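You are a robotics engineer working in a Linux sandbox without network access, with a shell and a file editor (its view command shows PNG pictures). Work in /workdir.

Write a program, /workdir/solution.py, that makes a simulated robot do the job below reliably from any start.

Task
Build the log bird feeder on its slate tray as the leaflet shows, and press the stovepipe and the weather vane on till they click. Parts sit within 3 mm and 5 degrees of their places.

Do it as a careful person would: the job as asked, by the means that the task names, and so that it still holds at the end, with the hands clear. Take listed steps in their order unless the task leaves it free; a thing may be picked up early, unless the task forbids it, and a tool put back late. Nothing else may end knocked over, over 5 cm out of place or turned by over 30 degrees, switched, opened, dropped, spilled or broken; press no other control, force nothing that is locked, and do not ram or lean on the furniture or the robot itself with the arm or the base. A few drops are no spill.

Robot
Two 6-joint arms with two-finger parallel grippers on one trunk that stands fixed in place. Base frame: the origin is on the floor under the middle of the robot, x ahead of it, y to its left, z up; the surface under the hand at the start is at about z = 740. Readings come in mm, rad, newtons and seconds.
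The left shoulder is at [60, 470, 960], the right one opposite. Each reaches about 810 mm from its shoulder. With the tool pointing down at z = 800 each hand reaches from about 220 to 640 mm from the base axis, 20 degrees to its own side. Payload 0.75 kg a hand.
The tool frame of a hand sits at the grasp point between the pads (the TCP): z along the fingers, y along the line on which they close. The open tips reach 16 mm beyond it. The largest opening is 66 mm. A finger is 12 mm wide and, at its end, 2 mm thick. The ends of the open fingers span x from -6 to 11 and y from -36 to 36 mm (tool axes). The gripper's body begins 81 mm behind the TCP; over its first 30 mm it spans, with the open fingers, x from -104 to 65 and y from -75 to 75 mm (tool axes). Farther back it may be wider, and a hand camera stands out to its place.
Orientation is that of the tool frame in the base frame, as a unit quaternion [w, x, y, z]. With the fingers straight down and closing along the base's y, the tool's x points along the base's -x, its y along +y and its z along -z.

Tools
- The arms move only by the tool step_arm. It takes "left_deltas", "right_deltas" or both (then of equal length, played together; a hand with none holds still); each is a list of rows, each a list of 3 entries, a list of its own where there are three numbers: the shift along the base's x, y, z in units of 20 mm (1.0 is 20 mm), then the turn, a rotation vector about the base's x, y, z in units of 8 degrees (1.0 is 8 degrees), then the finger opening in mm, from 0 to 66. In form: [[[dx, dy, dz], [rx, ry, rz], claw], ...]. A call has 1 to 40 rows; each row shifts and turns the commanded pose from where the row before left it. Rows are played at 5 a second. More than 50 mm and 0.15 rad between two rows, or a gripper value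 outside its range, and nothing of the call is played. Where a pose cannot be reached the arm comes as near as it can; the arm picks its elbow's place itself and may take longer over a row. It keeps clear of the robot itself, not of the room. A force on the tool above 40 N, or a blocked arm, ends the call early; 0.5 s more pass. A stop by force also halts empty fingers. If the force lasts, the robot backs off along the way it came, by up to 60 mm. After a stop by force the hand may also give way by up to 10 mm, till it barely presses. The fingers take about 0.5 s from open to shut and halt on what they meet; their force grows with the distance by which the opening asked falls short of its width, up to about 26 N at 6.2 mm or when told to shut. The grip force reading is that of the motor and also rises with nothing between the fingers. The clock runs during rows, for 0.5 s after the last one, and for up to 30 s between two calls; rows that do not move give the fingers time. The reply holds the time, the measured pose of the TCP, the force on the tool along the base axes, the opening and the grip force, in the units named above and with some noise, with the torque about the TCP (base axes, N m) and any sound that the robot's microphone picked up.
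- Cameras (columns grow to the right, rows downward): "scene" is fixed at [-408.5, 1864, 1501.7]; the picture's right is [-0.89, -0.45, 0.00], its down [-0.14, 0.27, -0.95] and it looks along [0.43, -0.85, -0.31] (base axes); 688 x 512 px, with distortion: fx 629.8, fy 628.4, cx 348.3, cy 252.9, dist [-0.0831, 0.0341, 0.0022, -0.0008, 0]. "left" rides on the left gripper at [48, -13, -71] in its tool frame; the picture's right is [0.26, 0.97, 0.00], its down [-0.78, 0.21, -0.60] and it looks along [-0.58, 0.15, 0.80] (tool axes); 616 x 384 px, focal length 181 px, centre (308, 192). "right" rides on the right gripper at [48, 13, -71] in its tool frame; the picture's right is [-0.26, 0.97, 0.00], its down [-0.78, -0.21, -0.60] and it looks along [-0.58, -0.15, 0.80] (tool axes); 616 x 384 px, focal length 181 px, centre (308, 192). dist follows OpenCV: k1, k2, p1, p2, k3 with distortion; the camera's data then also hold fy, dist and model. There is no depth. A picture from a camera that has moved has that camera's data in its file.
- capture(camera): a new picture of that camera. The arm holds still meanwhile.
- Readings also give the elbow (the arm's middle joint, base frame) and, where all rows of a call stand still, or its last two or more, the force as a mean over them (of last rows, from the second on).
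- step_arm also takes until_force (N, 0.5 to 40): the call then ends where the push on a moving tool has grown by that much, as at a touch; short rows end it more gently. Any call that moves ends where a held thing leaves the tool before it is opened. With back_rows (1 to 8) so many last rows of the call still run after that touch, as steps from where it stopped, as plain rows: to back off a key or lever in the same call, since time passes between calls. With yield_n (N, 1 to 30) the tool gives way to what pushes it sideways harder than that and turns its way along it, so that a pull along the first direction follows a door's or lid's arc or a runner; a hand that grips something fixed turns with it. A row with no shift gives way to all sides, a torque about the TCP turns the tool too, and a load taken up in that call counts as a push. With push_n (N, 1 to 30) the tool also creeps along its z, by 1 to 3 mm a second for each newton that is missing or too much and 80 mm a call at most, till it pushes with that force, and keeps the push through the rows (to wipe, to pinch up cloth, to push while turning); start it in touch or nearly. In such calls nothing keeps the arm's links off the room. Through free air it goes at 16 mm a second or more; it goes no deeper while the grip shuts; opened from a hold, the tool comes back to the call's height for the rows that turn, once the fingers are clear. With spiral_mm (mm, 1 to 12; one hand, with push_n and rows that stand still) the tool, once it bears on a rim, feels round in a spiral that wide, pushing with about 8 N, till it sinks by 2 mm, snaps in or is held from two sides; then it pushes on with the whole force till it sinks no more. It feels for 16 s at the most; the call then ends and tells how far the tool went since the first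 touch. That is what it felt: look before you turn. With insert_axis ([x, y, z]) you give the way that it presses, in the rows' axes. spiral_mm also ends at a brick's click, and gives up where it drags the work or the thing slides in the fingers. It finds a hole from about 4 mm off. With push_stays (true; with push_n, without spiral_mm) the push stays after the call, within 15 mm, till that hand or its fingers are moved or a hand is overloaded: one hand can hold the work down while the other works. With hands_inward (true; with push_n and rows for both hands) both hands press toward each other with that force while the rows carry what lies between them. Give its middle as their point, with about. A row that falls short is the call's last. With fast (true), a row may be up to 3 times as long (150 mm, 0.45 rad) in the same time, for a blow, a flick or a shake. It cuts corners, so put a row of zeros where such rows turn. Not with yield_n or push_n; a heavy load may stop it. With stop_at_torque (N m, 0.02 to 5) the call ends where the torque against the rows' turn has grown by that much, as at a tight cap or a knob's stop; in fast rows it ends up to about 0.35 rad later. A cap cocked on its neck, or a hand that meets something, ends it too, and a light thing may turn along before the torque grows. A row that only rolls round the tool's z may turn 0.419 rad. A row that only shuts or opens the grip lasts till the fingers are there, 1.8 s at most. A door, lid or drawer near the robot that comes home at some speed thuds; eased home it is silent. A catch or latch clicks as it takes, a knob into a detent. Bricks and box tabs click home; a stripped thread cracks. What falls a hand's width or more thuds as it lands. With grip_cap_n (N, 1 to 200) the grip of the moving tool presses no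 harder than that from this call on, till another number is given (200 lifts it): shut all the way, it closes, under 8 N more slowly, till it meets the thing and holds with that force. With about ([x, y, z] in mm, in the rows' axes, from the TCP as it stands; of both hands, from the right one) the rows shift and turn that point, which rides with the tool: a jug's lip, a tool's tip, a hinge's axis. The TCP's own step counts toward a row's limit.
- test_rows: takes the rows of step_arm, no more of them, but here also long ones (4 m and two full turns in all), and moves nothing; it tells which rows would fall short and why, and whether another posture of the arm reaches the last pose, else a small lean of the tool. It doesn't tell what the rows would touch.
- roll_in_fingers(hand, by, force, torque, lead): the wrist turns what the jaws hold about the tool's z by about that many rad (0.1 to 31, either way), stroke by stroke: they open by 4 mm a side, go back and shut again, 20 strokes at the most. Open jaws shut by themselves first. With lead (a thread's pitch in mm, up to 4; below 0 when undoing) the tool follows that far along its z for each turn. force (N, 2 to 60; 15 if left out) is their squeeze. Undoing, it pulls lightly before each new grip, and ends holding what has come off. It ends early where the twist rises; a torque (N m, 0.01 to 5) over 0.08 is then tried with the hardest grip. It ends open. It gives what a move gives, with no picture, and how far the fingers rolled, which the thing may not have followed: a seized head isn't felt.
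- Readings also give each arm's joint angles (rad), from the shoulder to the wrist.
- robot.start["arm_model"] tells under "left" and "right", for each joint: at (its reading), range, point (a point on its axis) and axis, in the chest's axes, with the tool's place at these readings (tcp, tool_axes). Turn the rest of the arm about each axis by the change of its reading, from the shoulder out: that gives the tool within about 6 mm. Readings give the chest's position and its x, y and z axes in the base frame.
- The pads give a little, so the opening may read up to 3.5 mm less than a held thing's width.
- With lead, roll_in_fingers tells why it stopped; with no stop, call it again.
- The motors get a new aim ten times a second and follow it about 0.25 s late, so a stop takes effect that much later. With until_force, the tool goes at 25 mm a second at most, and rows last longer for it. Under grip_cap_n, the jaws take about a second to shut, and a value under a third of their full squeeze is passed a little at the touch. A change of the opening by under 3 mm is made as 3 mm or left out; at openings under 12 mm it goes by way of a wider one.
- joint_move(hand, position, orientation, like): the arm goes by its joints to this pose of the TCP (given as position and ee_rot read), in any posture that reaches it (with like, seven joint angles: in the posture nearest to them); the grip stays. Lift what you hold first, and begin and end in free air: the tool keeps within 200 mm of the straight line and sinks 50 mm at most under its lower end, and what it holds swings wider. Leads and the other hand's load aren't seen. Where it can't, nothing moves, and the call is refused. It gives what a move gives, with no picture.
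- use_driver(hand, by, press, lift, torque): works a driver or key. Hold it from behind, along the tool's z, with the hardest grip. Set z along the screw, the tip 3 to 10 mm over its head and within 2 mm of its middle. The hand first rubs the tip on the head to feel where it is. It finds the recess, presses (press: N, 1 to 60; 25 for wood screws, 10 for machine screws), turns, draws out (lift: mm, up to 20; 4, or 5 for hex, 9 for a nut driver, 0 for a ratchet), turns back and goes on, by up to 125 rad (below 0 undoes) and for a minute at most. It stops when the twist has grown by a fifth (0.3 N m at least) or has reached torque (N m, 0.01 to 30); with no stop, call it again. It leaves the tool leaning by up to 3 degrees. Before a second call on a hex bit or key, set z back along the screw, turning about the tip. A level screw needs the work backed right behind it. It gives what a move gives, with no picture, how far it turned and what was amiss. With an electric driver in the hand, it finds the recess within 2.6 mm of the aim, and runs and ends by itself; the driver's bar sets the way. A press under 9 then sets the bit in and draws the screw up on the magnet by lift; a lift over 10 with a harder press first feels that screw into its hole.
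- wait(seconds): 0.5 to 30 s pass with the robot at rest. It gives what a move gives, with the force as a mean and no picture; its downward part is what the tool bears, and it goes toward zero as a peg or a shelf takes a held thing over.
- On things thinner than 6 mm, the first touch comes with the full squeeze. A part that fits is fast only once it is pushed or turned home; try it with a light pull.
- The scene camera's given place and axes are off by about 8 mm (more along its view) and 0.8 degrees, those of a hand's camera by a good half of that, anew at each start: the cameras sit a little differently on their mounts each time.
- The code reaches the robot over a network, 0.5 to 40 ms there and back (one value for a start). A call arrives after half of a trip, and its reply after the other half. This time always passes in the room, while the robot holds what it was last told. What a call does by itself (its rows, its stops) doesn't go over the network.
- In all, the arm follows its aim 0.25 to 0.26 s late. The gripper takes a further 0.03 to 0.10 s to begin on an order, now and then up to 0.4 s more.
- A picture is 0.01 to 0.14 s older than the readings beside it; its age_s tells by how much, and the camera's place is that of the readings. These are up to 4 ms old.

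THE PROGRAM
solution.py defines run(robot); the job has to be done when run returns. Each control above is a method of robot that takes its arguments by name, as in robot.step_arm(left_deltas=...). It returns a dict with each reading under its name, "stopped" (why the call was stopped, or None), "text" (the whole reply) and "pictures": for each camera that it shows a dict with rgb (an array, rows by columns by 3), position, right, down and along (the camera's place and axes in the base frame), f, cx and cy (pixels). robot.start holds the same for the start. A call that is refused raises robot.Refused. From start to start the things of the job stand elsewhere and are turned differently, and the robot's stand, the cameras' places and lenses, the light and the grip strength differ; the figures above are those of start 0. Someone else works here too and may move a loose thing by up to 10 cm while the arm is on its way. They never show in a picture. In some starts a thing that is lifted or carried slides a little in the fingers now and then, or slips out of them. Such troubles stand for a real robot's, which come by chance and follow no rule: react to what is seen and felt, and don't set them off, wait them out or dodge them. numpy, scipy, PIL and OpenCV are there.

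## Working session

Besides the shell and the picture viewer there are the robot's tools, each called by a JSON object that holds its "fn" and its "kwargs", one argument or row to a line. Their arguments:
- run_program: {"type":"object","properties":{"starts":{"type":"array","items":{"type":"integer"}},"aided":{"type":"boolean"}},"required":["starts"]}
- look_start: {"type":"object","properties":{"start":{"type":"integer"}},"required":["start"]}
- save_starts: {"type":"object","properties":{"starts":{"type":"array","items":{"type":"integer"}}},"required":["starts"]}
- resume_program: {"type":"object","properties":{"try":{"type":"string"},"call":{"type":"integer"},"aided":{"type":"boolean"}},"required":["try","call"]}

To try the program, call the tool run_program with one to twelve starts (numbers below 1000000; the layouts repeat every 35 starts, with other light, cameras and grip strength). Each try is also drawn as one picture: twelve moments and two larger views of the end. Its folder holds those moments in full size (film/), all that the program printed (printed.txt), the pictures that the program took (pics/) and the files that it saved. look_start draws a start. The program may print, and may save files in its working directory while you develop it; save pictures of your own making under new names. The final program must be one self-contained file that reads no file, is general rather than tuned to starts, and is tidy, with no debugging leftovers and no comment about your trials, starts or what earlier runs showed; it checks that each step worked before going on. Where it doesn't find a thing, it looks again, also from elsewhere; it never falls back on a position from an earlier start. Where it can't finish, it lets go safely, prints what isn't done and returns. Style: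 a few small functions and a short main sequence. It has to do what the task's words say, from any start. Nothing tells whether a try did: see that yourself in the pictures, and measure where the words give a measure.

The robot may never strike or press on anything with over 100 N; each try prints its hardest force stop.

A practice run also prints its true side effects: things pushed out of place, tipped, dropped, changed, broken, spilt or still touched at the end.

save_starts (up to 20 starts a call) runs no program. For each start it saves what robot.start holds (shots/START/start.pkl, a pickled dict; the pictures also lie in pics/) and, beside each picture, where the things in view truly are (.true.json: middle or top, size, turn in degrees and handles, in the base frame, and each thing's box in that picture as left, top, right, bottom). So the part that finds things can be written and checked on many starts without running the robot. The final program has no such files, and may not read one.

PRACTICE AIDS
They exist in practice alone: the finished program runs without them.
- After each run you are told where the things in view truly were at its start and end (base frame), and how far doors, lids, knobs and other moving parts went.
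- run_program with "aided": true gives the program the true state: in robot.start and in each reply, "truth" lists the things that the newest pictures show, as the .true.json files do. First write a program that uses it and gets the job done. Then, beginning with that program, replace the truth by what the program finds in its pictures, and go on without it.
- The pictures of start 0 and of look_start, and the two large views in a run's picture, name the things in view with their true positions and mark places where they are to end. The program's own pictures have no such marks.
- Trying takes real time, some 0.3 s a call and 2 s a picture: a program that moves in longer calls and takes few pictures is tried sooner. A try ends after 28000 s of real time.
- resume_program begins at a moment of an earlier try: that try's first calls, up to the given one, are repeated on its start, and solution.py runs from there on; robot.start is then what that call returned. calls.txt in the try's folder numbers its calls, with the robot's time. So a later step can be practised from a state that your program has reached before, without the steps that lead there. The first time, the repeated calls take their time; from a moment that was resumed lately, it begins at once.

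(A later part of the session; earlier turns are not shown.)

View /workdir/runs/057_start7137/film.png

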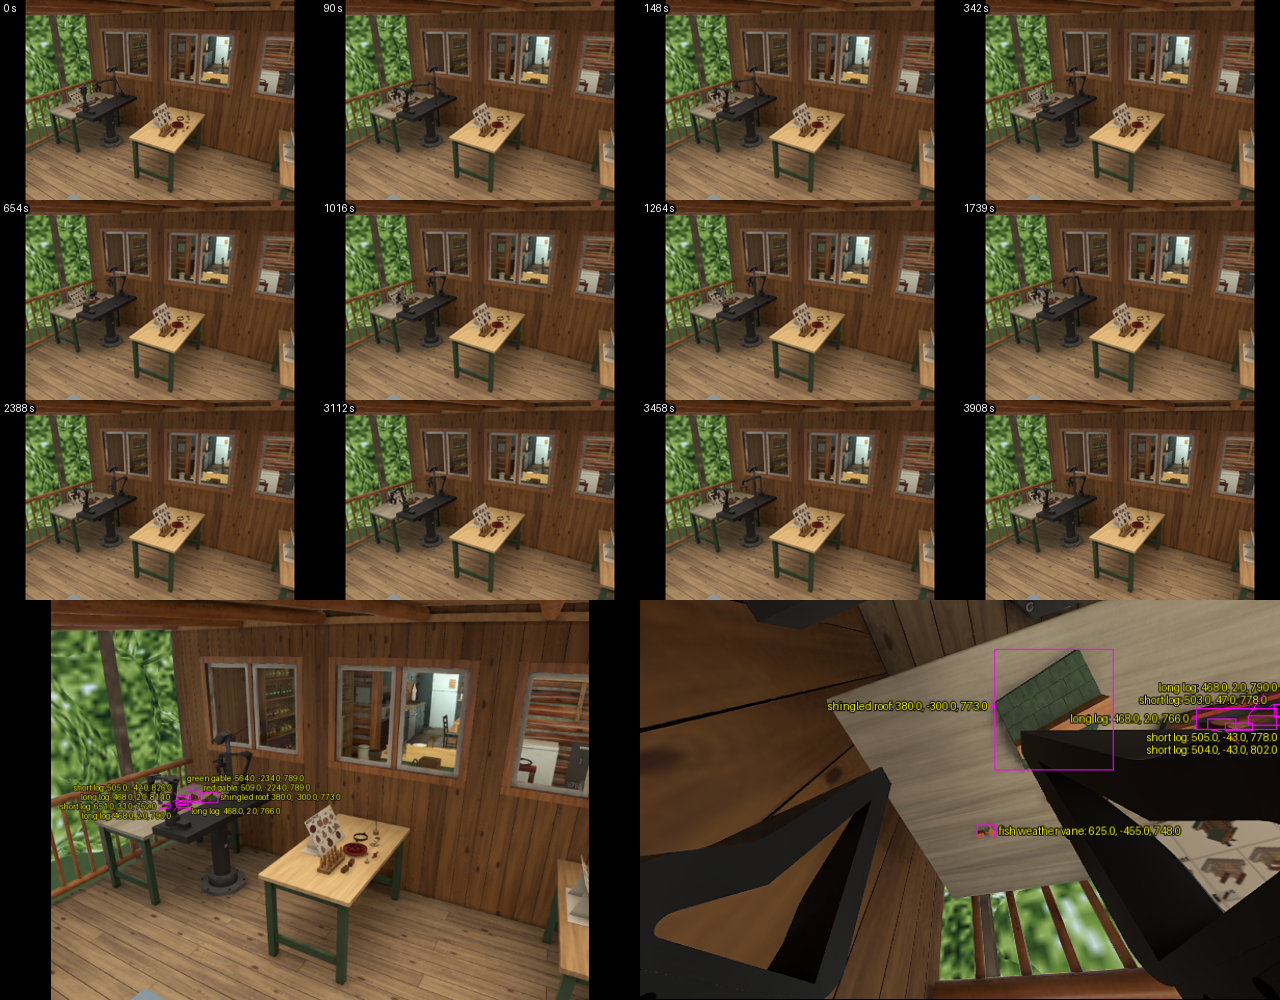

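View /workdir/runs/057_start7141/film.png

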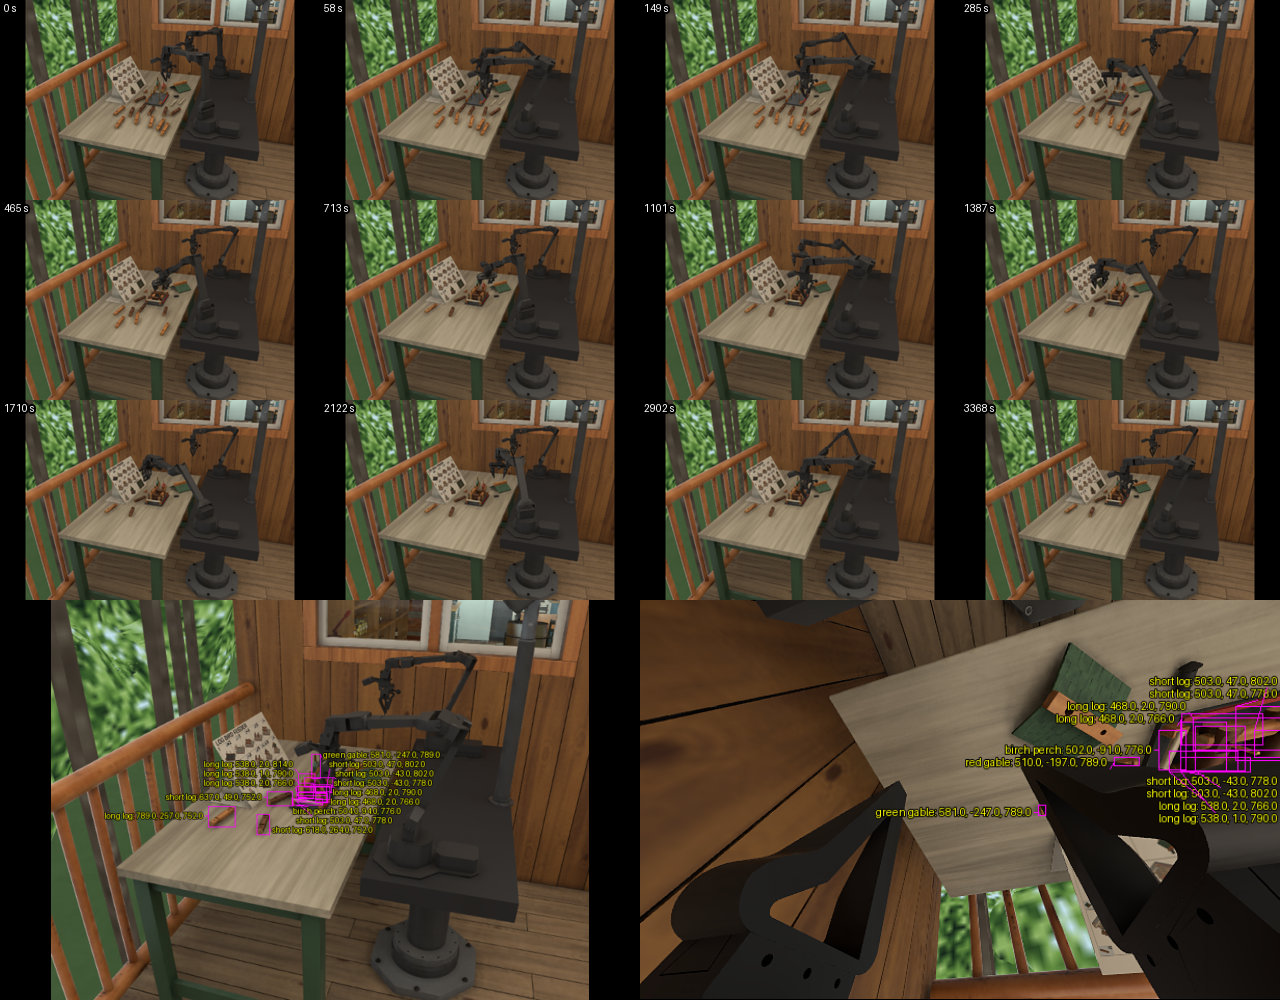

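```bash
cd /workdir/dev/src; cat 00_head.py 25_search.py 40_setup.py 45_site.py
```

```text
from collections import Counter
from contextlib import contextmanager, suppress
from functools import cache, cached_property
from itertools import product
from operator import itemgetter

import cv2
import numpy as np
from numpy.linalg import inv, norm
from scipy.ndimage import distance_transform_edt, maximum_filter1d
from scipy.optimize import least_squares
from scipy.spatial import ConvexHull
from scipy.spatial.transform import Rotation

TABLE = 740.0
FOREGROUND = 250  # the depth of the table before the middle of the tray
merit = itemgetter(0)

# Ranges of log(red / green), log(blue / green) and log(green), each relative to the table's colour.
COLOURS = {
    'table': [(-0.08, 0.06), (-0.08, 0.10), (-1.6, 0.8)],
    'pine': [(0.15, 0.55), (-0.70, -0.18), (-1.6, 0.5)],
    'walnut': [(0.15, 0.50), (-0.30, 0.02), (-2.0, 0.0)],
    'grain': [(0.03, 0.25), (-0.50, -0.10), (-1.8, 0.0)],
    'birch': [(-0.08, 0.06), (-0.12, 0.10), (-0.8, 1.0)],
    'slate': [(-0.22, -0.06), (0.10, 0.28), (-1.8, 0.0)],
    'red': [(0.45, 1.30), (-0.20, 0.18), (-2.2, -0.1)],
    'green': [(-0.80, -0.22), (-0.25, 0.15), (-2.2, 0.1)],
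    'brass': [(-0.05, 0.45), (-1.30, -0.15), (-1.8, 0.9)],
    'copper': [(0.28, 1.00), (-1.20, -0.25), (-1.8, 0.6)],
    'black': [(-0.25, 0.05), (-0.02, 0.32), (-3.5, -0.6)],
    'iron': [(-0.25, 0.30), (-0.15, 0.32), (-3.5, -0.6)],
    'ink': [(-0.40, 0.60), (-0.60, 0.25), (-3.0, -0.4)],
    'hole': [(-0.20, 0.80), (-0.90, 0.25), (-4.0, -0.45)],
    'finger': [(-0.25, 0.15), (-0.10, 0.35), (-3.5, -0.4)],
}
MATERIAL = {name: index for index, name in enumerate(COLOURS)}
PALETTE = np.array(list(COLOURS.values()), np.float32)
# ---------------------------------------------------------------- searching

GRID = np.arange(0, 1000, 2.0), np.arange(-900, 900, 2.0)
SIDEWAYS, UPWARD = (2, 4, 8, 14, 24), (-2, 0, 6, 13, 22)  # five margins of clearance, from tight to wide


class Thing:
    """A shape somewhere in the room."""

    def __init__(self, name, frame):
        self.name, self.shape, self.frame = name, SHAPES[name], frame

    def __iter__(self):
        return iter((self.shape, self.frame))

    @property
    def heart(self):
        return moved(self.frame, self.shape.middles[0])

    def holds(self, points, margin):
        local = moved(inv(self.frame), points)
        return np.all((local > self.shape.low - margin) & (local < self.shape.high + margin), axis=-1)

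    def at(self, frame):
        return Thing(self.name, frame)

    @cached_property
    def stamp(self):
        """The thing's window in the grid, and its heights there as widened by each margin."""
        corners = moved(self.frame, self.shape.corners)
        rows, columns = (slice(*np.searchsorted(axis, (c.min() - 28, c.max() + 28))) for axis, c in zip(GRID, corners.T))
        heights = from_above(self, GRID[0][rows], GRID[1][columns])[0].astype(np.float32)
        discs = (cv2.getStructuringElement(cv2.MORPH_ELLIPSE, (radius + 1,) * 2) for radius in SIDEWAYS)
        return np.s_[:, rows, columns], np.array([cv2.dilate(heights, kernel) for kernel in discs])


def resting(name, rotation=np.eye(3)):
    """The pose of a part that lies on the table, with its first solid over the origin."""
    x, y, _ = rotation @ SHAPES[name].middles[0]
    return pose((-x, -y, TABLE - (SHAPES[name].corners @ rotation[2]).min()), rotation)


def way_of(thing):
    """Which of its ways of resting a part is nearest to."""
    return np.argmax([rotation[2] @ thing.frame[2, :3] for rotation in RESTS[thing.name]])


def from_above(thing, xs, ys):
    """The heights and materials of a thing over a grid."""
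    eye = np.array([xs.mean() + 0.01, ys.mean() + 0.02, 20000])
    rays = np.stack(np.meshgrid(xs, ys, [TABLE], indexing='ij'), axis=-1).reshape(-1, 3) - eye
    depth, material = thing.shape.hit(moved(inv(thing.frame), eye), rays @ thing.frame[:3, :3])
    return (eye[2] + (TABLE - eye[2]) * depth.clip(0, 1)).reshape(len(xs), -1), material.reshape(len(xs), -1)


@cache
def pattern(name, way):
    """Points with their materials and weights: on a resting part as seen from above, and on a ring around it."""
    thing = Thing(name, resting(name, RESTS[name][way]))
    xs, ys = (np.arange(c.min() - 14, c.max() + 14) for c in moved(thing.frame, thing.shape.corners).T[:2])
    height, material = from_above(thing, xs, ys)
    covered = material != MATERIAL['table']
    away, nearest = distance_transform_edt(~covered, return_indices=True)
    height, material = height[tuple(nearest)], material[tuple(nearest)]
    main = np.isin(material, np.flatnonzero(np.bincount(material[covered]) > 0.035 * covered.sum()))
    groups = []
    for mask, count in ((distance_transform_edt(covered) > 2.5, 60), ((away > 7) & (away < 11), 40)):
        i, j = np.random.default_rng(0).permutation(np.argwhere(mask & main))[:count].T
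        weights = np.bincount(material[i, j])[material[i, j]] ** -0.5
        groups.append((np.column_stack([xs[i], ys[j], height[i, j]]), material[i, j], weights / weights.sum()))
    return groups


def seeds_of(view, model, others, centre, reach, tumbled):
    """Points at which a picture has a part's colour: on the table, and for a tumbled part also on top of other things."""
    span = np.arange(-reach, reach + 1, 7 if model.name in ('tray', 'roof') else 3.5)
    eye, own = view.camera[:3, 3], model.shape.materials[0]
    seeds = np.stack(np.meshgrid(centre[0] + span, centre[1] + span, model.heart[2:]), axis=-1).reshape(-1, 3)
    on_table = (seeds[:, 0] > 205) & (seeds[:, 0] < (900 if model.name == 'leaflet' else 815)) & (abs(seeds[:, 1]) < 640)
    seeds = seeds[on_table & (view.suits(own, view.cells(seeds)) > 0.4)]
    distance, (depth, material, which) = (seeds - eye) @ view.camera[:3, 2], view.cast(view.pixels(seeds), others)
    bearers = [index for index, other in enumerate(others) if tumbled and other.name != 'leaflet']
    aloft = np.isin(which, bearers) & (material != own)
    lifted = eye + (seeds - eye)[aloft] * ((depth - seeds[:, 2] + TABLE) / distance)[aloft, None]
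    return np.vstack([seeds[(depth > distance - 5) & ~aloft], lifted])


def guesses(view, name, way, others, centre, reach, tumbled=False):
    """Likely places of a part in a picture near a centre, as (score, thing), each also turned end for end."""
    model, reversible = Thing(name, resting(name, RESTS[name][way])), name in REVERSIBLE and way == 0
    seeds = seeds_of(view, model, others, centre, reach, tumbled)
    if len(seeds) < 3:
        return []
    yaws, scores, offsets = np.arange(0, 180 if reversible else 360, 10), [], seeds - model.heart
    (core, stuff, weights), (ring, rim, shares) = pattern(name, way)
    for yaw in yaws:
        inside, around = (view.cells(offsets[:, None] + points @ spin(Z, yaw).T) for points in (core, ring))
        inside, alike, bare = view.suits(stuff, inside), view.suits(rim, around), view.suits(MATERIAL['table'], around)
        scores.append(inside.clip(0) @ weights / np.maximum((inside >= 0) @ weights, 0.8)
                      - (alike + 0.3 * (1 - bare)) * (alike >= 0) @ shares / np.maximum((alike >= 0) @ shares, 0.3))
    scores, result = np.array(scores), []

    def best_of(table):
        turned, seed = np.unravel_index(table.argmax(), table.shape)
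        result.append((table.max(), Thing(name, pose(offsets[seed], spin(Z, yaws[turned])) @ model.frame)))
        return yaws[turned], result[-1][1].holds(seeds, 8)
    while scores.max() > (0.15 if tumbled else 0.3) and len(result) < 12:
        yaw, covered = best_of(scores)
        if not reversible:
            best_of(scores * covered * (abs((yaws - yaw) % 360 - 180) < 35)[:, None])
        scores[:, covered] = 0
    return result


def agreement(view, thing, others):
    """How well the pixels that a thing should cover suit it, and which share of it is in sight."""
    corners = view.pixels(moved(thing.frame, thing.shape.corners)).clip(-300, 900)
    pixels = corners.min(axis=0) + np.ptp(corners, axis=0) * np.random.default_rng(0).random((900, 2))
    pixels = pixels[view.cast(pixels, [thing], hand=False)[1] != MATERIAL['table']]
    shown = pixels[view.inside(pixels)]
    _, material, which = view.cast(shown, [thing, *others])
    suits = view.suits(material, (shown + 0.5).astype(int) @ (1, view.rgb.shape[1]))
    suits, material = suits[(which == 0) & (suits >= 0)], material[(which == 0) & (suits >= 0)]
    if len(suits) < 5:
        return 0.0, 0.0
    means = np.bincount(material, suits)[material] / np.bincount(material)[material]
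    return np.exp(np.log(0.05 + 0.95 * means).mean()), len(suits) / len(pixels)


def bareness(view, thing, others):
    """How much of the table is seen on the worst side of a thing, unless known things hide it."""
    way = way_of(thing)
    ring = moved(thing.frame @ inv(resting(thing.name, RESTS[thing.name][way])), pattern(thing.name, way)[1][0])
    ring[:, 2] = TABLE
    bare = view.suits(MATERIAL['table'], view.cells(ring))
    bare[(bare < 0) | (view.cast(view.pixels(ring), [thing, *others])[2] >= 0)] = 1
    sides = (ring - thing.heart)[:, :2] @ [[1, 1, 0, -1], [0, 1, 1, 1]] > 0
    return min(bare[half].mean() for half in np.hstack([sides, ~sides]).T)


def doubles(thing):
    """A lying part and the poses that are easily taken for its own: slid along itself, or turned about."""
    if thing.name == 'perch':
        return [thing.at(thing.frame @ pose((slide, 0, 0))) for slide in (0, 7, -7, 14, -14)]
    if 'log' in thing.name:
        now = np.degrees(np.arctan2(*thing.frame[2, 1:3])) * (abs(thing.frame[2, 0]) < 0.7)
        rests = sorted((0, 45, -45, 90), key=lambda rest: abs((rest - now + 90) % 180 - 90))
        return [thing.at(thing.frame @ pose(rotation=spin(X, rest - now))) for rest in rests]
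    if thing.name == 'vane':
        axis, yaws = (Z, (0, 20, -20, 40, -40)) if thing.frame[2, 2] > 0.7 else (Y, (0, 15, -15))
        return [thing.at(thing.frame @ pose(rotation=spin(axis, yaw) @ spin(Z, roll))) for roll in (0, 180) for yaw in yaws]
    middle = pose(moved(thing.frame, (thing.shape.low + thing.shape.high) / 2))
    yaws = {'pipe': (0, 20, -20, 180, 160, 200), 'roof': (0, 180)}.get(thing.name, (0,))
    return [thing.at(middle @ pose(rotation=spin(Z, yaw)) @ inv(middle) @ thing.frame) for yaw in yaws]


def snap(view, starts, others, spread, reaches, pivot=None):
    """Of several starts, the one that can be moved best onto its outline in a picture, as (share found, thing).

    The notch of a log is easily taken for its end, so a log that fits poorly is also tried slid along.
    """
    def snapped(start, steps, handicap):
        motion, share = align(view, [start], others, pose(start.heart) if pivot is None else pivot, spread, steps)
        return share - handicap, start.at(motion @ start.frame)
    found, seen = max((snapped(start, reaches, 0.04 * bool(index)) for index, start in enumerate(starts)), key=merit)
    slid = [seen.at(seen.frame @ pose((slide, 0, 0))) for slide in (9, -9) if 'log' in seen.name and 0.35 < found < 0.85]
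    return max([(found, seen)] + [snapped(start, reaches[-3:], 0.04) for start in slid], key=merit)


def fit(view, starts, others, spread, reaches, pivot=None):
    """A thing snapped to a picture and judged by outline and colours, as (quality, thing)."""
    found, seen = snap(view, starts, others, spread, reaches, pivot)
    return found * agreement(view, seen, others)[0], seen


def snap_loose(view, part, others, reaches, tumbled):
    """A loose part on its outline in a picture, lying flat or, if it may have tumbled, propped up; as (share found, thing)."""
    flat = snap(view, doubles(part), others, (5, 5, 2, 0.6, 0.6, 7), reaches)
    if not tumbled or flat[0] > 0.75:
        return flat
    found, seen = snap(view, doubles(part), others, (8, 8, 10, 10, 10, 10), (20, 12, 8, 4, 2, 2))
    sunk = moved(seen.frame, seen.shape.corners)[:, 2].min() < TABLE - 6
    return max(flat, (found - 0.1 - sunk, seen), key=merit)


def taken(point, things, margin=6):
    """Whether one of the things fills the room at a point; the tray does so only up to its slate."""
    return any(thing.holds(point, margin) and (thing.name != 'tray' or point[2] < thing.heart[2] + 3) for thing in things)


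def find(views, name, others, count=1, centre=None, reach=300, tumbled=False):
    """The best fits of a part in pictures, as (quality, thing)."""
    leads = [(score, thing, view) for view in views for way in range(len(RESTS[name])) for score, thing in
             guesses(view, name, way, others, view.camera[:3, 3] if centre is None else centre, reach, tumbled)]
    fits, tried = [], []
    for _, thing, view in sorted(leads, key=merit, reverse=True):
        tries = [seer for seer, heart in tried if norm(thing.heart - heart) < 30]
        enough = len(tried) > 4 * count + 14 or len(tries) > (5 if count < 4 else 2) or tries.count(view) > 1
        if enough or taken(thing.heart, others):
            continue
        tried.append((view, thing.heart))
        found, thing = snap_loose(view, thing, others, (8, 4, 2, 2), tumbled)
        witnesses = [view] + sorted(views, key=lambda other: norm(other.camera[:3, 3] - thing.heart))[:4] * (len(views) > 1)
        suits, shares = np.transpose([agreement(other, thing, others) for other in witnesses])
        if name in ('perch', 'pipe', 'vane'):
            found *= min(1, 0.15 + 1.25 * bareness(view, thing, others))
        found *= 1 - 0.2 * (moved(thing.frame, thing.shape.corners)[:, 2].min() > TABLE + 20)
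        fits.append((found * np.average(suits, weights=shares ** 2 + 1e-6) * (0.7 + 0.3 * shares[0]), thing))
    result = []
    for quality, thing in sorted(fits, key=merit, reverse=True):
        if quality > 0.2 and not taken(thing.heart, [*others, *(other for _, other in result)]):
            result.append((quality, thing))
    return result[:count]
# ---------------------------------------------------------------- getting to know the arms

def find_mount(arm):
    """Where the camera sits on the hand, by the outline of the fingertips in its last picture."""
    tips, roots = ([(Shape(finger_solids(arm.gap, *span)), np.eye(4))] for span in ((0, 1), (1, 5)))
    fits = []
    for along in (0, -10, 10, 20):
        camera = nominal_mount(arm.side) @ pose((0, 0, along))
        motion, found = align(View(arm.picture, camera, arm.white), tips, roots, camera,
                              (5, 5, 10, 0.15, 0.15, 0.3), (30, 16, 8, 4, 2), spacing=2)
        fits.append((found, inv(motion) @ camera))
    return max(fits, key=merit)[1]


def typical(frames):
    """The one of several frames that lies nearest to the others."""
    positions = np.array(frames)[:, :3, 3]
    return frames[norm(positions - positions[:, None], axis=2).sum(axis=1).argmin()]


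def level(tray):
    """A frame of the tray, set flat on the table."""
    return pose((*tray[:2, 3], resting('tray')[2, 3]), spin(Z, heading(tray)))


def spot_tray(view, expected, feeder=lambda frame: [Thing('tray', frame)]):
    """The tray's frame in a picture, or None; feeder gives the things that stand at a frame of the tray."""
    def starts():
        yield from expected
        for share, (_, tray) in product((0, 0.1, -0.1), guesses(view, 'tray', 0, [], view.camera[:3, 3], 450)[:4]):
            yield shifted(tray.frame, share * (view.camera - tray.frame)[:3, 3])
    best, result = 0.6, None
    for frame in starts():
        for reaches in ((20, 12, 8), (8, 4, 2, 2)):
            motion, found = align(view, feeder(frame), [], frame, (10, 10, 25, 3, 3, 5), reaches)
            frame = motion @ frame
        if found > best:
            best, result = found, frame
        if best > 0.72:
            break
    return result


def fit_arms(sightings, mounts, tray):
    """Set the joints' offsets and the cameras' turn so that all sightings of the tray agree; gives its frame."""
    tips = pose(TIPS)

    def apply(x):
        for arm, angles in zip(mounts, np.radians(x[3:]).reshape(-1, 9)):
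            arm.offsets, arm.mount = angles[:6], tips @ pose(rotation=turn(angles[6:])) @ inv(tips) @ typical(mounts[arm])
        return level(pose(x[:3], spin(Z, x[2])))

    def errors(x):
        frame = apply(x)
        return np.concatenate([x[3:] / np.tile([2] * 6 + [0.45] * 3, len(mounts))] + [
            misfit(forward(arm.side, read + arm.offsets) @ arm.mount @ seen, frame) / (1, 1, 1.5, 0.4, 0.4, 0.3)
            for arm, read, seen in sightings])
    start = np.concatenate([tray[:2, 3], [heading(tray)], np.zeros(9 * len(mounts))])
    x = least_squares(errors, least_squares(errors, start).x, loss='soft_l1', f_scale=2).x
    return apply(x)


def calibrate(arms):
    """Show the tray to both hands from several sides; gives its frame."""
    sightings, mounts, tray = [], {arm: [find_mount(arm)] for arm in arms}, None
    arms[1].park(Relief([]))
    for arm in arms:
        rough = [(np.array([460, y * SIGN[arm.side], TABLE]), 360, roll) for roll in (0, 70) for y in (30, 200, -140)]
        close = [(270, 0, 0, 0), (250, 100, 25, -25), (290, -100, 0, 0), (250, -50, 35, 25), (300, 150, 10, 0), (240, 45, 0, 20)]
        while close:
            known = any(other is arm for other, _, _ in sightings)
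            if not known and not rough:
                raise Failure('the tray was not found')
            goal = arm.viewpoint(tray[:3, 3], *close.pop(0)) if known else arm.viewpoint(*rough.pop(0))
            if goal is not None:
                arm.swing(goal, Relief([]))
                view = arm.look()
                mounts[arm].append(find_mount(arm))
                seen = spot_tray(view, [] if tray is None else [tray])
                if seen is not None:
                    sightings.append((arm, arm.read, inv(view.camera) @ seen))
                    tray = fit_arms(sightings, mounts, seen if tray is None else tray)
        arm.park(Relief([]))
    dbg('mounts', [np.array([misfit(m, nominal_mount(arm.side))[2] for m in mounts[arm]]) for arm in arms])
    dbg('calibrated', len(sightings), tray[:3, 3], heading(tray), [np.degrees(arm.offsets) for arm in arms])
    return tray
# ---------------------------------------------------------------- keeping track of the table

class Site:
    """What is known of the table: the tray with what is built on it, and the things that lie around."""

    def __init__(self, arms, tray):
        self.arms, self.built, self.loose, self.steps = arms, [Thing('tray', tray)], [], list(STEPS)
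        self.lost, self.doubted, self.tried, self.attempt = [], [], [], 0
        self.edge = tray[0, 3] - FOREGROUND

    @property
    def tray(self):
        return self.built[0]

    @property
    def due(self):
        """The leaflet's next step."""
        return self.steps[0]

    def tick_off(self):
        """Count the part that is due as built."""
        name, place, _ = self.steps.pop(0)
        self.built.append(Thing(name, self.tray.frame @ place))

    def reopen(self, step):
        """Make a step that was done due again."""
        self.built.remove(min(self.built, key=lambda thing: norm(thing.frame - self.tray.frame @ step[1])))
        self.steps.insert(0, step)

    def besides(self, *things):
        return [thing for thing in self.built + self.loose if thing not in things]

    def on_table(self, frames, name, margin):
        """Whether a part in each of the frames keeps this far from the table's near edge."""
        return (frames[:, 0, :3] @ SHAPES[name].corners.T + frames[:, 0, 3:]).min(axis=1) > self.edge + margin

    @contextmanager
    def including(self, part):
        """Reckon for a while with a part that is neither loose nor built yet."""
        self.loose.append(part)
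        try:
            yield
        finally:
            self.loose.remove(part)

    def feeder(self, tray):
        """The tray and what is built on it, as they stand when the tray has this frame."""
        return [thing.at(tray @ inv(self.tray.frame) @ thing.frame) for thing in self.built]

    def sight(self, view, point, others=(), expected=None, otherwise=None):
        """The tray's frame as a camera sees it around a point on it, if it does; the map follows it."""
        tray = level(self.tray.frame if expected is None else expected)
        motion, found = align(view, self.feeder(tray), [*self.loose, *others], tray @ pose(point),
                              (3, 3, 0.25, 0.25, 0.25, 0.7), (12, 8, 4, 2, 2))
        dbg('    sight %.2f' % found, diff(motion @ tray @ pose(point), tray @ pose(point)))
        show('sight %.2f' % found, view, self.feeder(motion @ tray), [*self.loose, *others])
        if found < 0.35:
            return otherwise
        tray = motion @ tray
        if abs(misfit(level(tray), self.tray.frame)).max() > 1.5:
            self.built = self.feeder(level(tray))
        return tray

    def refind_tray(self):
        """Look for the tray from above, with a free hand."""
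        for arm, roll in product(self.arms, (0, 70, -70)):
            view = None if arm.load else self.look_at(arm, self.tray.heart, [(330, roll)])
            seen = view and spot_tray(view, [self.tray.frame], self.feeder)
            if seen is not None and self.sight(view, np.zeros(3), [], seen) is not None:
                return
        raise Failure('the tray is no longer seen')

    def missing(self):
        return KIT - Counter(thing.name for thing in self.built + self.loose)

    def go(self, arm, goal, **options):
        """Swing one arm to a pose, with the other one out of its way."""
        relief = Relief(self.besides())
        for other in self.arms:
            if other is not arm:
                other.park(relief)
        arm.swing(goal, relief, **options)

    def lose(self, thing):
        dbg('    lost', thing.name, thing.heart)
        self.loose = [other for other in self.loose if other is not thing]
        self.lost.append(thing)
        self.doubted.append(thing.heart)

    def credit(self, thing):
        """How far a find is to be trusted, in view of those at its place that came to nothing."""
        return 0.8 ** sum(norm(thing.heart - point) < 25 for point in self.doubted)

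    def refresh(self, view, *skipped):
        """Follow up the loose things that a picture should show and does not."""
        for thing in [thing for thing in self.loose if thing not in skipped and thing.name != 'leaflet']:
            if norm(thing.heart - view.camera[:3, 3]) < 330:
                suits, share = agreement(view, thing, self.besides(thing))
                if share > 0.7 and suits < 0.3:
                    dbg('    refresh', thing.name, thing.heart, suits, share)
                    self.refind(view, thing)

    def refind(self, view, thing):
        """Look for a loose thing around its last place; gives it as found, or None."""
        for quality, seen in find([view], thing.name, self.besides(thing), centre=thing.heart, reach=130, tumbled=True):
            dbg('    refound', thing.name, seen.heart, quality)
            if quality > 0.5:
                self.loose[self.loose.index(thing)] = seen
                return seen
        return self.lose(thing)

    def look_at(self, arm, point, stances):
        """A picture of a point from the first stance that the hand can take, or None."""
        relief, (points, margins) = Relief(self.besides()), hand_points(66)
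        for goal in (arm.viewpoint(point, *stance) for stance in stances):
            if goal is not None and relief.dip(goal, points, margins + 2) < 0:
                self.go(arm, goal, opening=66)
                return arm.look()
        return None

    def views(self, targets, distance):
        """Pictures of points on the table, each given with a roll of the hand and taken by the nearer arm."""
        views = [self.look_at(arm, np.array([x, y, TABLE]), [(distance, roll * SIGN[arm.side])])
                 for arm in sorted(self.arms, key=lambda arm: arm.parked) for (x, y), roll in targets if y * SIGN[arm.side] >= 0]
        return [view for view in views if view is not None]

    def rounds(self):
        """Sets of pictures, each with the quality that a find must have: first where things were lost, then everywhere."""
        for thing, (distance, roll) in product(self.lost, ((250, 0), (330, 80))):
            yield self.views([(thing.heart[:2], roll)], distance), 0.5
        middle = self.tray.frame[1, 3]
        spots = [(300, 370, 0), (310, 130, 0), (480, 400, -40), (650, 390, 0), (620, 150, 0), (510, 250, 60)]
        for distance, twist, needed in ((270, 0, 0.47), (310, 70, 0.42), (230, -70, 0.3)):
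            targets = [((x, middle + sign * y), roll + twist) for sign in (1, -1) for x, y, roll in spots]
            yield self.views(targets + [((310, middle), twist - 40), ((650, middle), twist + 40)], distance), needed

    def search(self, names, tumbled=True):
        """Look round till all things of these kinds are known, or all views are tried."""
        rounds = self.rounds()
        while any(name in names for name in self.missing()):
            views, needed = next(rounds, (None, None))
            if views is None:
                break
            for view in views:
                self.refresh(view)
            for name, count in self.missing().items():
                fits = [(quality * self.credit(seen), seen)
                        for quality, seen in find(views, name, self.besides(), count + 1, tumbled=tumbled)]
                dbg('   search', name, len(views), [(round(quality, 2), seen.heart[:2].round().tolist()) for quality, seen in fits])
                bar = needed + 0.2 * ('log' in name and not tumbled)
                self.loose += [seen for quality, seen in sorted(fits, key=merit, reverse=True)[:count] if quality > bar]
        self.lost = []
```

```bash
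cd /workdir/dev/src; cat 50_plan.py 70_main.py
```

```text
# ---------------------------------------------------------------- choosing grasps and routes

WIDTH = {'perch': 12, 'long log': 23.6, 'short log': 23.6, 'red gable': 11.8, 'green gable': 11.8, 'roof': 24, 'pipe': 18,
         'vane': 16}
PITCHES = 0, 12, -12, 22, -22, 30, -30, 37, -37, 43, -43, 49, -49
SLANTS = [side * pitch for pitch in (36, 42, 52, 60, 70, 85, 100, 115, 130, 138) for side in (1, -1)]
HOVER, HANDOVER, EMPTY = 22, 4.0, 5


def opening_for(name):
    return round(WIDTH[name] + 12)


def pinch(point, yaw, roll, pitch, beyond):
    """The tool pose that pinches a point of a part, with the fingertips somewhat beyond it."""
    rotation = spin(Z, yaw) @ spin(X, roll) @ spin(Y, pitch) @ DOWNWARD
    return pose(point - rotation @ (TIPS - beyond * Z), rotation)


def roomy(points):
    """Whether points in the tool's frame keep their distance from the camera and the gripper's body."""
    return norm(points - (48, 0, -71), axis=1).min() > 38 and points[:, 2].min() > -66


def socket_grasps(name):
    """Pinches of the pipe's or the vane's socket, each with its cost."""
    for yaw, skew, roll, pitch in product((0, 180), (0, 16, -16, 30, -30, 40, -40), (0, 20, -20, 35, -35), SLANTS):
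        cost = abs(skew) / 20 + abs(roll) / 5 + (abs(pitch) - 35) / 15 + 6 * (abs(pitch) < 50)
        yield pinch((0, 0, 11), yaw + skew + 90 * (name == 'vane'), roll, pitch, 5.5 - abs(skew) / 16), cost
    for yaw, skew, pitch in product((0, 180) * (name == 'vane'), (0, 16, -16), PITCHES):
        yield pinch((0, 0, 10.5), yaw + skew, 0, pitch, 5), abs(skew) / 40 + (pitch / 45) ** 2


def beam_grasps(name):
    """Pinches across a long part, each with its cost; the last ones serve to set a fallen part upright."""
    height, beyond = {'perch': (-2, 2), 'roof': (-10, 3)}.get(name, (42, 10) if 'gable' in name else (-3, 4))
    spans, skews, rolls = (0, 10, -10), (0,) if name == 'roof' else (0, 15, -15), (0, 10, -10)
    if 'log' in name or name == 'perch':
        spans, skews, rolls = spans + (20, -20, 50, -50), skews + (28, -28), (0, 12, -12, 24, -24, 36, -36)
    if name == 'perch':
        spans, rolls = spans + (35, -35), rolls + (30, -30)
    for span, yaw, skew, roll, pitch in product(spans, (0, 180), skews, rolls, PITCHES):
        cost = abs(span) / 12 + abs(skew) / 5 + abs(roll) / 6 + (pitch / 45) ** 2
        if cost < (13 if name == 'perch' else 9.5):
            yield pinch((span, 0, height + abs(roll) / 10), yaw + skew, roll, pitch, beyond), cost
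    for yaw, pitch in product((0, 180), (0, 12, -12, 22, -22, 37, -37, 43, -43, 49, -49, 55, -55)):
        for span, roll, beyond in product((0, 12, -12, 50, -50) * ('log' in name), (0, 45, -45, 90, -90), (4, -1)):
            yield pinch((span, 0, 0), yaw, roll, pitch, beyond), 6.2 - abs(pitch) / 200 + abs(span) / 25 - beyond / 3
        for slant in (pitch, pitch + 95, pitch - 95) * ('gable' in name):
            yield pinch((0, 0, 26), yaw + 90, 0, slant, 4), 4.5 + abs(slant) / 200


@cache
def grasps(name):
    """The tool poses in a part's frame that hold it, and how much each is to be avoided."""
    options = [(tool, cost) for tool, cost in (socket_grasps if name in PRESSED else beam_grasps)(name)
               if roomy(moved(inv(tool), SHAPES[name].filling))]
    return tuple(np.array(column) for column in zip(*sorted(options, key=itemgetter(1))))


def pressings(name):
    """The tool poses in a part's frame in which the fingertips bear on it from above, on either side of its axis."""
    height, yaws = (40, range(0, 360, 20)) if name == 'pipe' else (17.7, (0, 180))
    return np.array([pinch((0, 0, height), yaw, 0, pitch, 0) @ pose((4 * np.sign(pitch), 0, 0))
                     for pitch, yaw in product(PITCHES, yaws)])


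def likenesses(name, place):
    """The poses in which a part looks the same as in its place."""
    yaws = range(0, 360, 15) if name == 'pipe' else (0, 180) if name in REVERSIBLE else (0,)
    rolls = (0, 12, -12, 24, -24, 36, -36) if name == 'perch' else (0,)
    return np.array([place @ pose(rotation=spin(Z, yaw) @ spin(X, roll)) for yaw, roll in product(yaws, rolls)])


def standoff(tools):
    """Where the hand stops for a last look before it takes a part."""
    return raised(tools @ pose((0, 0, -45)), 15)


def effort(arm, relief, opening, tools, approaches, allowed=2.0):
    """How awkward it is to bring the hand to each pose from its approach; infinite where it cannot be done."""
    cost = np.where(tools[..., 2, 2] < -0.3, 3 * np.maximum(arm.strain(tools), arm.strain(approaches)), np.inf)
    possible, (points, margins) = np.isfinite(cost), hand_points(opening)
    tight, wide = (relief.dip(tools[possible], points, margins + more).clip(0) for more in (0, 1))
    tight = np.maximum(tight, relief.dip(approaches[possible], points, margins))
    cost[possible] += np.where(tight > allowed, np.inf, 0.15 * tight + 0.05 * wide.clip(0, 25))
    return cost


class Route:
    """The ways of getting a kind of part into its place, at once or by way of free spots on the table."""

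    def __init__(self, site, name, place, slide, relief):
        self.site, self.name, self.slide, self.relief = site, name, slide, relief
        self.places = likenesses(name, place)
        self.allowed = 16 if 'log' in name and slide > 40 else 2
        self.grasps, self.costs = grasps(name)
        self.rests = [resting(name, way) for way in RESTS[name] + [spin(Y, 90), spin(Y, -90)] * ('log' in name)]

    def staleness(self, arm):
        """For each grasp, an extra cost that grows each time its like is tried in the same step."""
        axes = [abs(grasp[:3, 2]) for name, hand, grasp in self.site.tried if (name, hand) == (self.name, arm)]
        return 0.6 * np.sum(abs(self.grasps[:, :3, 2]) @ np.reshape(axes, (-1, 3)).T > 0.99, axis=1)

    def placing(self, arm, held, leeway=0):
        """The effort of placing, for each likeness of the place and each of these grasps."""
        tools = self.site.tray.frame @ self.places[:, None] @ held
        costs = effort(arm, self.relief, opening_for(self.name), tools, raised(tools, self.slide + HOVER), self.allowed + leeway)
        if self.name in PRESSED:  # a camera that is nearly level with the pin cannot tell how far off it is
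            costs += (55 - (tools @ arm.mount)[..., 2, 3] + (self.site.tray.frame @ self.places[0])[2, 3]).clip(0) / 3
        return costs + 4 * abs(tools[..., 2, 1]) * (self.name == 'perch')  # its flats should go in upright

    def taking(self, arm, relief, frames, held, allowed=2):
        tools = frames[..., None, :, :] @ held
        return effort(arm, relief, opening_for(self.name), tools, standoff(tools), allowed)

    @cached_property
    def finish(self):
        """For each arm and grasp, the cost of placing with it; crooked grasps will not do."""
        result, square = {}, self.costs < 4
        for arm in self.site.arms:
            result[arm] = np.full(len(self.costs), np.inf)
            result[arm][square] = self.placing(arm, self.grasps[square]).min(axis=0) + (self.costs + self.staleness(arm))[square]
        return result

    @cached_property
    def spots(self):
        """Free places on the table where the part could be set down."""
        random, middle = np.random.default_rng([len(self.site.built), self.site.attempt]), self.site.tray.frame[1, 3]
        draws = random.uniform((270, middle - 400, 0, 1 - len(self.rests)), (650, middle + 400, 360, len(self.rests)), (8000, 4))
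        spots = np.array([pose((x, y, 0), spin(Z, yaw)) @ self.rests[max(int(way), 0)] for x, y, yaw, way in draws])
        return spots[self.relief.free(spots, self.name) & self.site.on_table(spots, self.name, 35)][:600]

    @cached_property
    def onward(self):
        """For each spot, the cost of getting the part from there into its place."""
        tables, cost = {}, np.full(len(self.spots), np.inf)
        handy = np.hstack([np.flatnonzero((rest @ self.grasps)[:, 2, 2] < -0.5)[:60] for rest in self.rests])
        for arm, finish in self.finish.items():
            chosen = np.union1d(np.argsort(finish + self.costs)[:24], handy)
            tables[arm] = chosen, self.taking(arm, self.relief, self.spots, self.grasps[chosen])
        for _ in range(3):
            for arm, (chosen, table) in tables.items():
                rest = np.minimum(self.finish[arm][chosen], (table + cost[:, None]).min(axis=0) + HANDOVER)
                cost = np.minimum(cost, (table + self.costs[chosen] + rest).min(axis=1))
        return cost

    def staging(self, arm, held, allowed=2):
        """The cost of going on by way of each spot, for each of these grasps; a part that stands tall may fall."""
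        tallness = (self.spots[:, 2, 3] - self.rests[0][2, 3]).clip(0) / 8
        rest = self.onward.clip(0, 100) + tallness + HANDOVER
        return self.taking(arm, self.relief, self.spots, held, allowed) + rest[:, None]

    def start(self, parts, direct=True, ignored=()):
        """The best first move with one of the parts, as (part, arm, grasp), or None."""
        picks = {}
        for part in parts:
            relief = Relief(self.site.besides(part, *ignored))
            for arm in self.site.arms:
                picks[part, arm] = self.taking(arm, relief, part.frame, self.grasps) + self.costs + self.staleness(arm)
        totals = {key: costs + (self.finish[key[1]] if direct else np.inf) for key, costs in picks.items()}
        if min(total.min() for total in totals.values()) > HANDOVER + 3:
            for key in sorted(picks, key=lambda key: picks[key].min())[:4]:
                chosen = np.argsort(picks[key])[:40]
                staged = picks[key][chosen] + self.staging(key[1], self.grasps[chosen]).min(axis=0)
                totals[key][chosen] = np.minimum(totals[key][chosen], staged)
        best = min(totals, key=lambda key: totals[key].min())
        dbg('  start', self.name, best[0].heart, best[1].side, 'cost %.1f' % totals[best].min(), 'grasp %.1f' % self.costs[totals[best].argmin()], 'direct' if np.isclose(totals[best].min(), (picks[best] + self.finish[best[1]])[totals[best].argmin()]) else 'staged')
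        return (*best, self.grasps[totals[best].argmin()]) if totals[best].min() < 100 else None

    def place(self, arm):
        """The pose on the tray in which the held part can go into its place, or None."""
        held = inv(arm.load.frame)
        costs = self.placing(arm, held[None], leeway=3)[:, 0]
        askew = self.name in PINNED and (abs(held[1, 1]) < 0.85 or abs(moved(held, TIPS)[0]) > 32)
        awkward = self.name in PRESSED and costs.min() > HANDOVER and costs.min() > self.staging(arm, held[None]).min()
        return None if askew or awkward or np.isinf(costs.min()) else self.places[costs.argmin()]

    def spot(self, arm, apart):
        """The best spot to set the held part down on, perhaps well apart from the other things, or None."""
        hearts = np.array([thing.heart for thing in self.site.besides()])
        crowding = 0.2 * apart * (160 - norm(self.spots[:, None, :2, 3] - hearts[:, :2], axis=2).min(axis=1)).clip(0)
        for allowed in (2, 12, 60):
            costs = self.staging(arm, inv(arm.load.frame)[None], allowed)[:, 0] + crowding
            if costs.min() < (100 if allowed == 2 else np.inf):
                return self.spots[costs.argmin()]
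        return None


def route_for(site, name, *gone):
    """The route of a part: to the next place if its kind is due, else to the last place of its kind."""
    steps = site.steps
    index = 0 if steps[0][0] == name else max(index for index, step in enumerate(steps) if step[0] == name)
    coming = [Thing(kind, site.tray.frame @ place) for kind, place, _ in steps[:index]]
    return Route(site, *steps[index], Relief(site.besides(*gone) + coming))


def misplaced(site, part):
    """Whether a loose part lies on the tray, or where the growing feeder will make it hard to take."""
    if part.name == 'leaflet' or norm((part.heart - site.tray.heart)[:2]) > 260:
        return False
    last = max(index for index, step in enumerate(STEPS) if step[0] == part.name)
    feeder = [Thing(kind, site.tray.frame @ place) for kind, place, _ in STEPS[:last]]
    fixed, (held, costs) = [thing for thing in site.besides() if thing.name in ('tray', 'leaflet')], grasps(part.name)
    tools = part.frame @ held
    now, later = (min((effort(arm, relief, opening_for(part.name), tools, standoff(tools)) + costs).min() for arm in site.arms)
                  for relief in (Relief(fixed + site.built), Relief(fixed + feeder)))
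    return site.tray.holds(part.heart, 8) or later >= max(now + 3, 9)


def hindrances(site, parts):
    """The loose things that are in the way of the hand that would take one of the parts, the worst first."""
    others = [thing for thing in site.loose if thing.name != 'leaflet' and thing not in parts]
    if not (move := route_for(site, parts[0].name).start(parts, ignored=others)):
        return []
    tool = move[0].frame @ move[2]
    tools, (points, margins) = np.array([tool, standoff(tool)]), hand_points(opening_for(parts[0].name))
    return sorted(others, key=lambda other: -Relief([other]).dip(tools, points, margins).max())[:3]


def tow(site, log):
    """How to steer a log nearer by one of its notches, as (arm, tool pose in its frame, shift), or None."""
    relief, options = Relief(site.besides(log)), []
    leans = np.array([pinch((0, 0, 0), *angles, 0) for angles in product(range(0, 360, 5), range(-45, 46, 6), range(-52, 53, 4))])
    for arm, end in product(site.arms, (1, -1)):
        ahead = end * spin(Z, heading(log.frame)) @ X
        notch = log.heart + (log.shape.high[0] - 22) * ahead + 9 * Z
        tools = shifted(leans, notch)
        costs = effort(arm, relief, 0, tools, standoff(tools)) + 3 * leans[:, 2, 2]
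        tools, costs = tools[np.argsort(costs)[:120]], np.sort(costs)[:120]
        for swerve, length in product((0, 18, -18, 35, -35), (25, 40, 70, 100)):
            shift = length * spin(Z, swerve) @ ahead
            before, after = norm(np.array([notch, notch + shift]) - shoulder(arm.side), axis=1)
            trailing = pose(notch + shift, spin(Z, swerve * length / 150)) @ pose(-notch) @ log.frame
            track = between(log.frame, trailing, 35)
            if after < before - 10 and relief.free(track, log.name).all() and site.on_table(track, log.name, 0)[-1]:
                way = np.array([shifted(tools, share * shift) for share in (0.25, 0.5, 0.75, 1)])
                totals = costs + effort(arm, relief, 0, way, raised(way, 50)).max(axis=0) + after / 10
                options.append((totals.min(), arm, inv(log.frame) @ tools[totals.argmin()], shift))
    best = min(options, key=merit, default=(np.inf,))
    return best[1:] if np.isfinite(best[0]) else None
# ---------------------------------------------------------------- the job

def get_ready(robot):
    """Calibrate the arms, and find the tray and the parts."""
    arms = [Arm(robot, side) for side in SIGN]
    site = Site(arms, calibrate(arms))
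    site.search(KIT, tumbled=False)
    return site


def recheck(site, step):
    """Make sure that a perch, which nothing holds in its cradles, has not been knocked out of them since it was laid."""
    site.reopen(step)
    try:
        seat_perch(site, step[1], end=0)
        site.tick_off()
    except Setback:
        dbg('  RECHECK failed')
        recover(site)
        install(site)


def review(site):
    """Look over the finished feeder, and report how the last parts sit on it."""
    arm, top = min(site.arms, key=lambda arm: arm.parked), STEPS[-3][1][:3, 3]
    view = site.look_at(arm, moved(site.tray.frame, top), product((220, 260, 300), (0,), (35, 20), (0, 20, -20)))
    if view and (tray := site.sight(view, top)) is not None:
        feeder = site.feeder(tray)
        for part in (part for part in feeder if part.name in ('roof', *PRESSED)):
            quality, seen = measure(view, part, [other for other in feeder if other is not part])
            shift, twist = norm(misfit(seen.frame, part.frame).reshape(2, 3), axis=1)
            verdict = f'sits {shift:.1f} mm and {twist:.1f} degrees off' if quality > 0.3 else 'is not seen well'
            print(f'The {part.name} {verdict}.')


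def withdraw(site):
    """Put down whatever is still held, and take both hands away from the work."""
    for arm in site.arms:
        with suppress(Setback, Failure):
            if arm.load and (spot := route_for(site, arm.load.name).spot(arm, apart=True)) is not None:
                set_down(site, arm, spot)
        with suppress(Setback, Failure):
            if arm.load:
                let_go(site, arm)
            arm.park(Relief(site.besides()))


def run(robot):
    site = None
    try:
        site = get_ready(robot)
        while site.steps:
            install(site)
        for perch in STEPS[:KIT['perch']]:
            recheck(site, perch)
        with suppress(Setback, Failure):
            review(site)
    except (Failure, Setback, robot.Refused) as reason:
        remaining = site.steps if site else STEPS
        print(f'Stopped, because {reason}. Not done: {", ".join(name for name, _, _ in remaining)}.')
    if site:
        withdraw(site)
```

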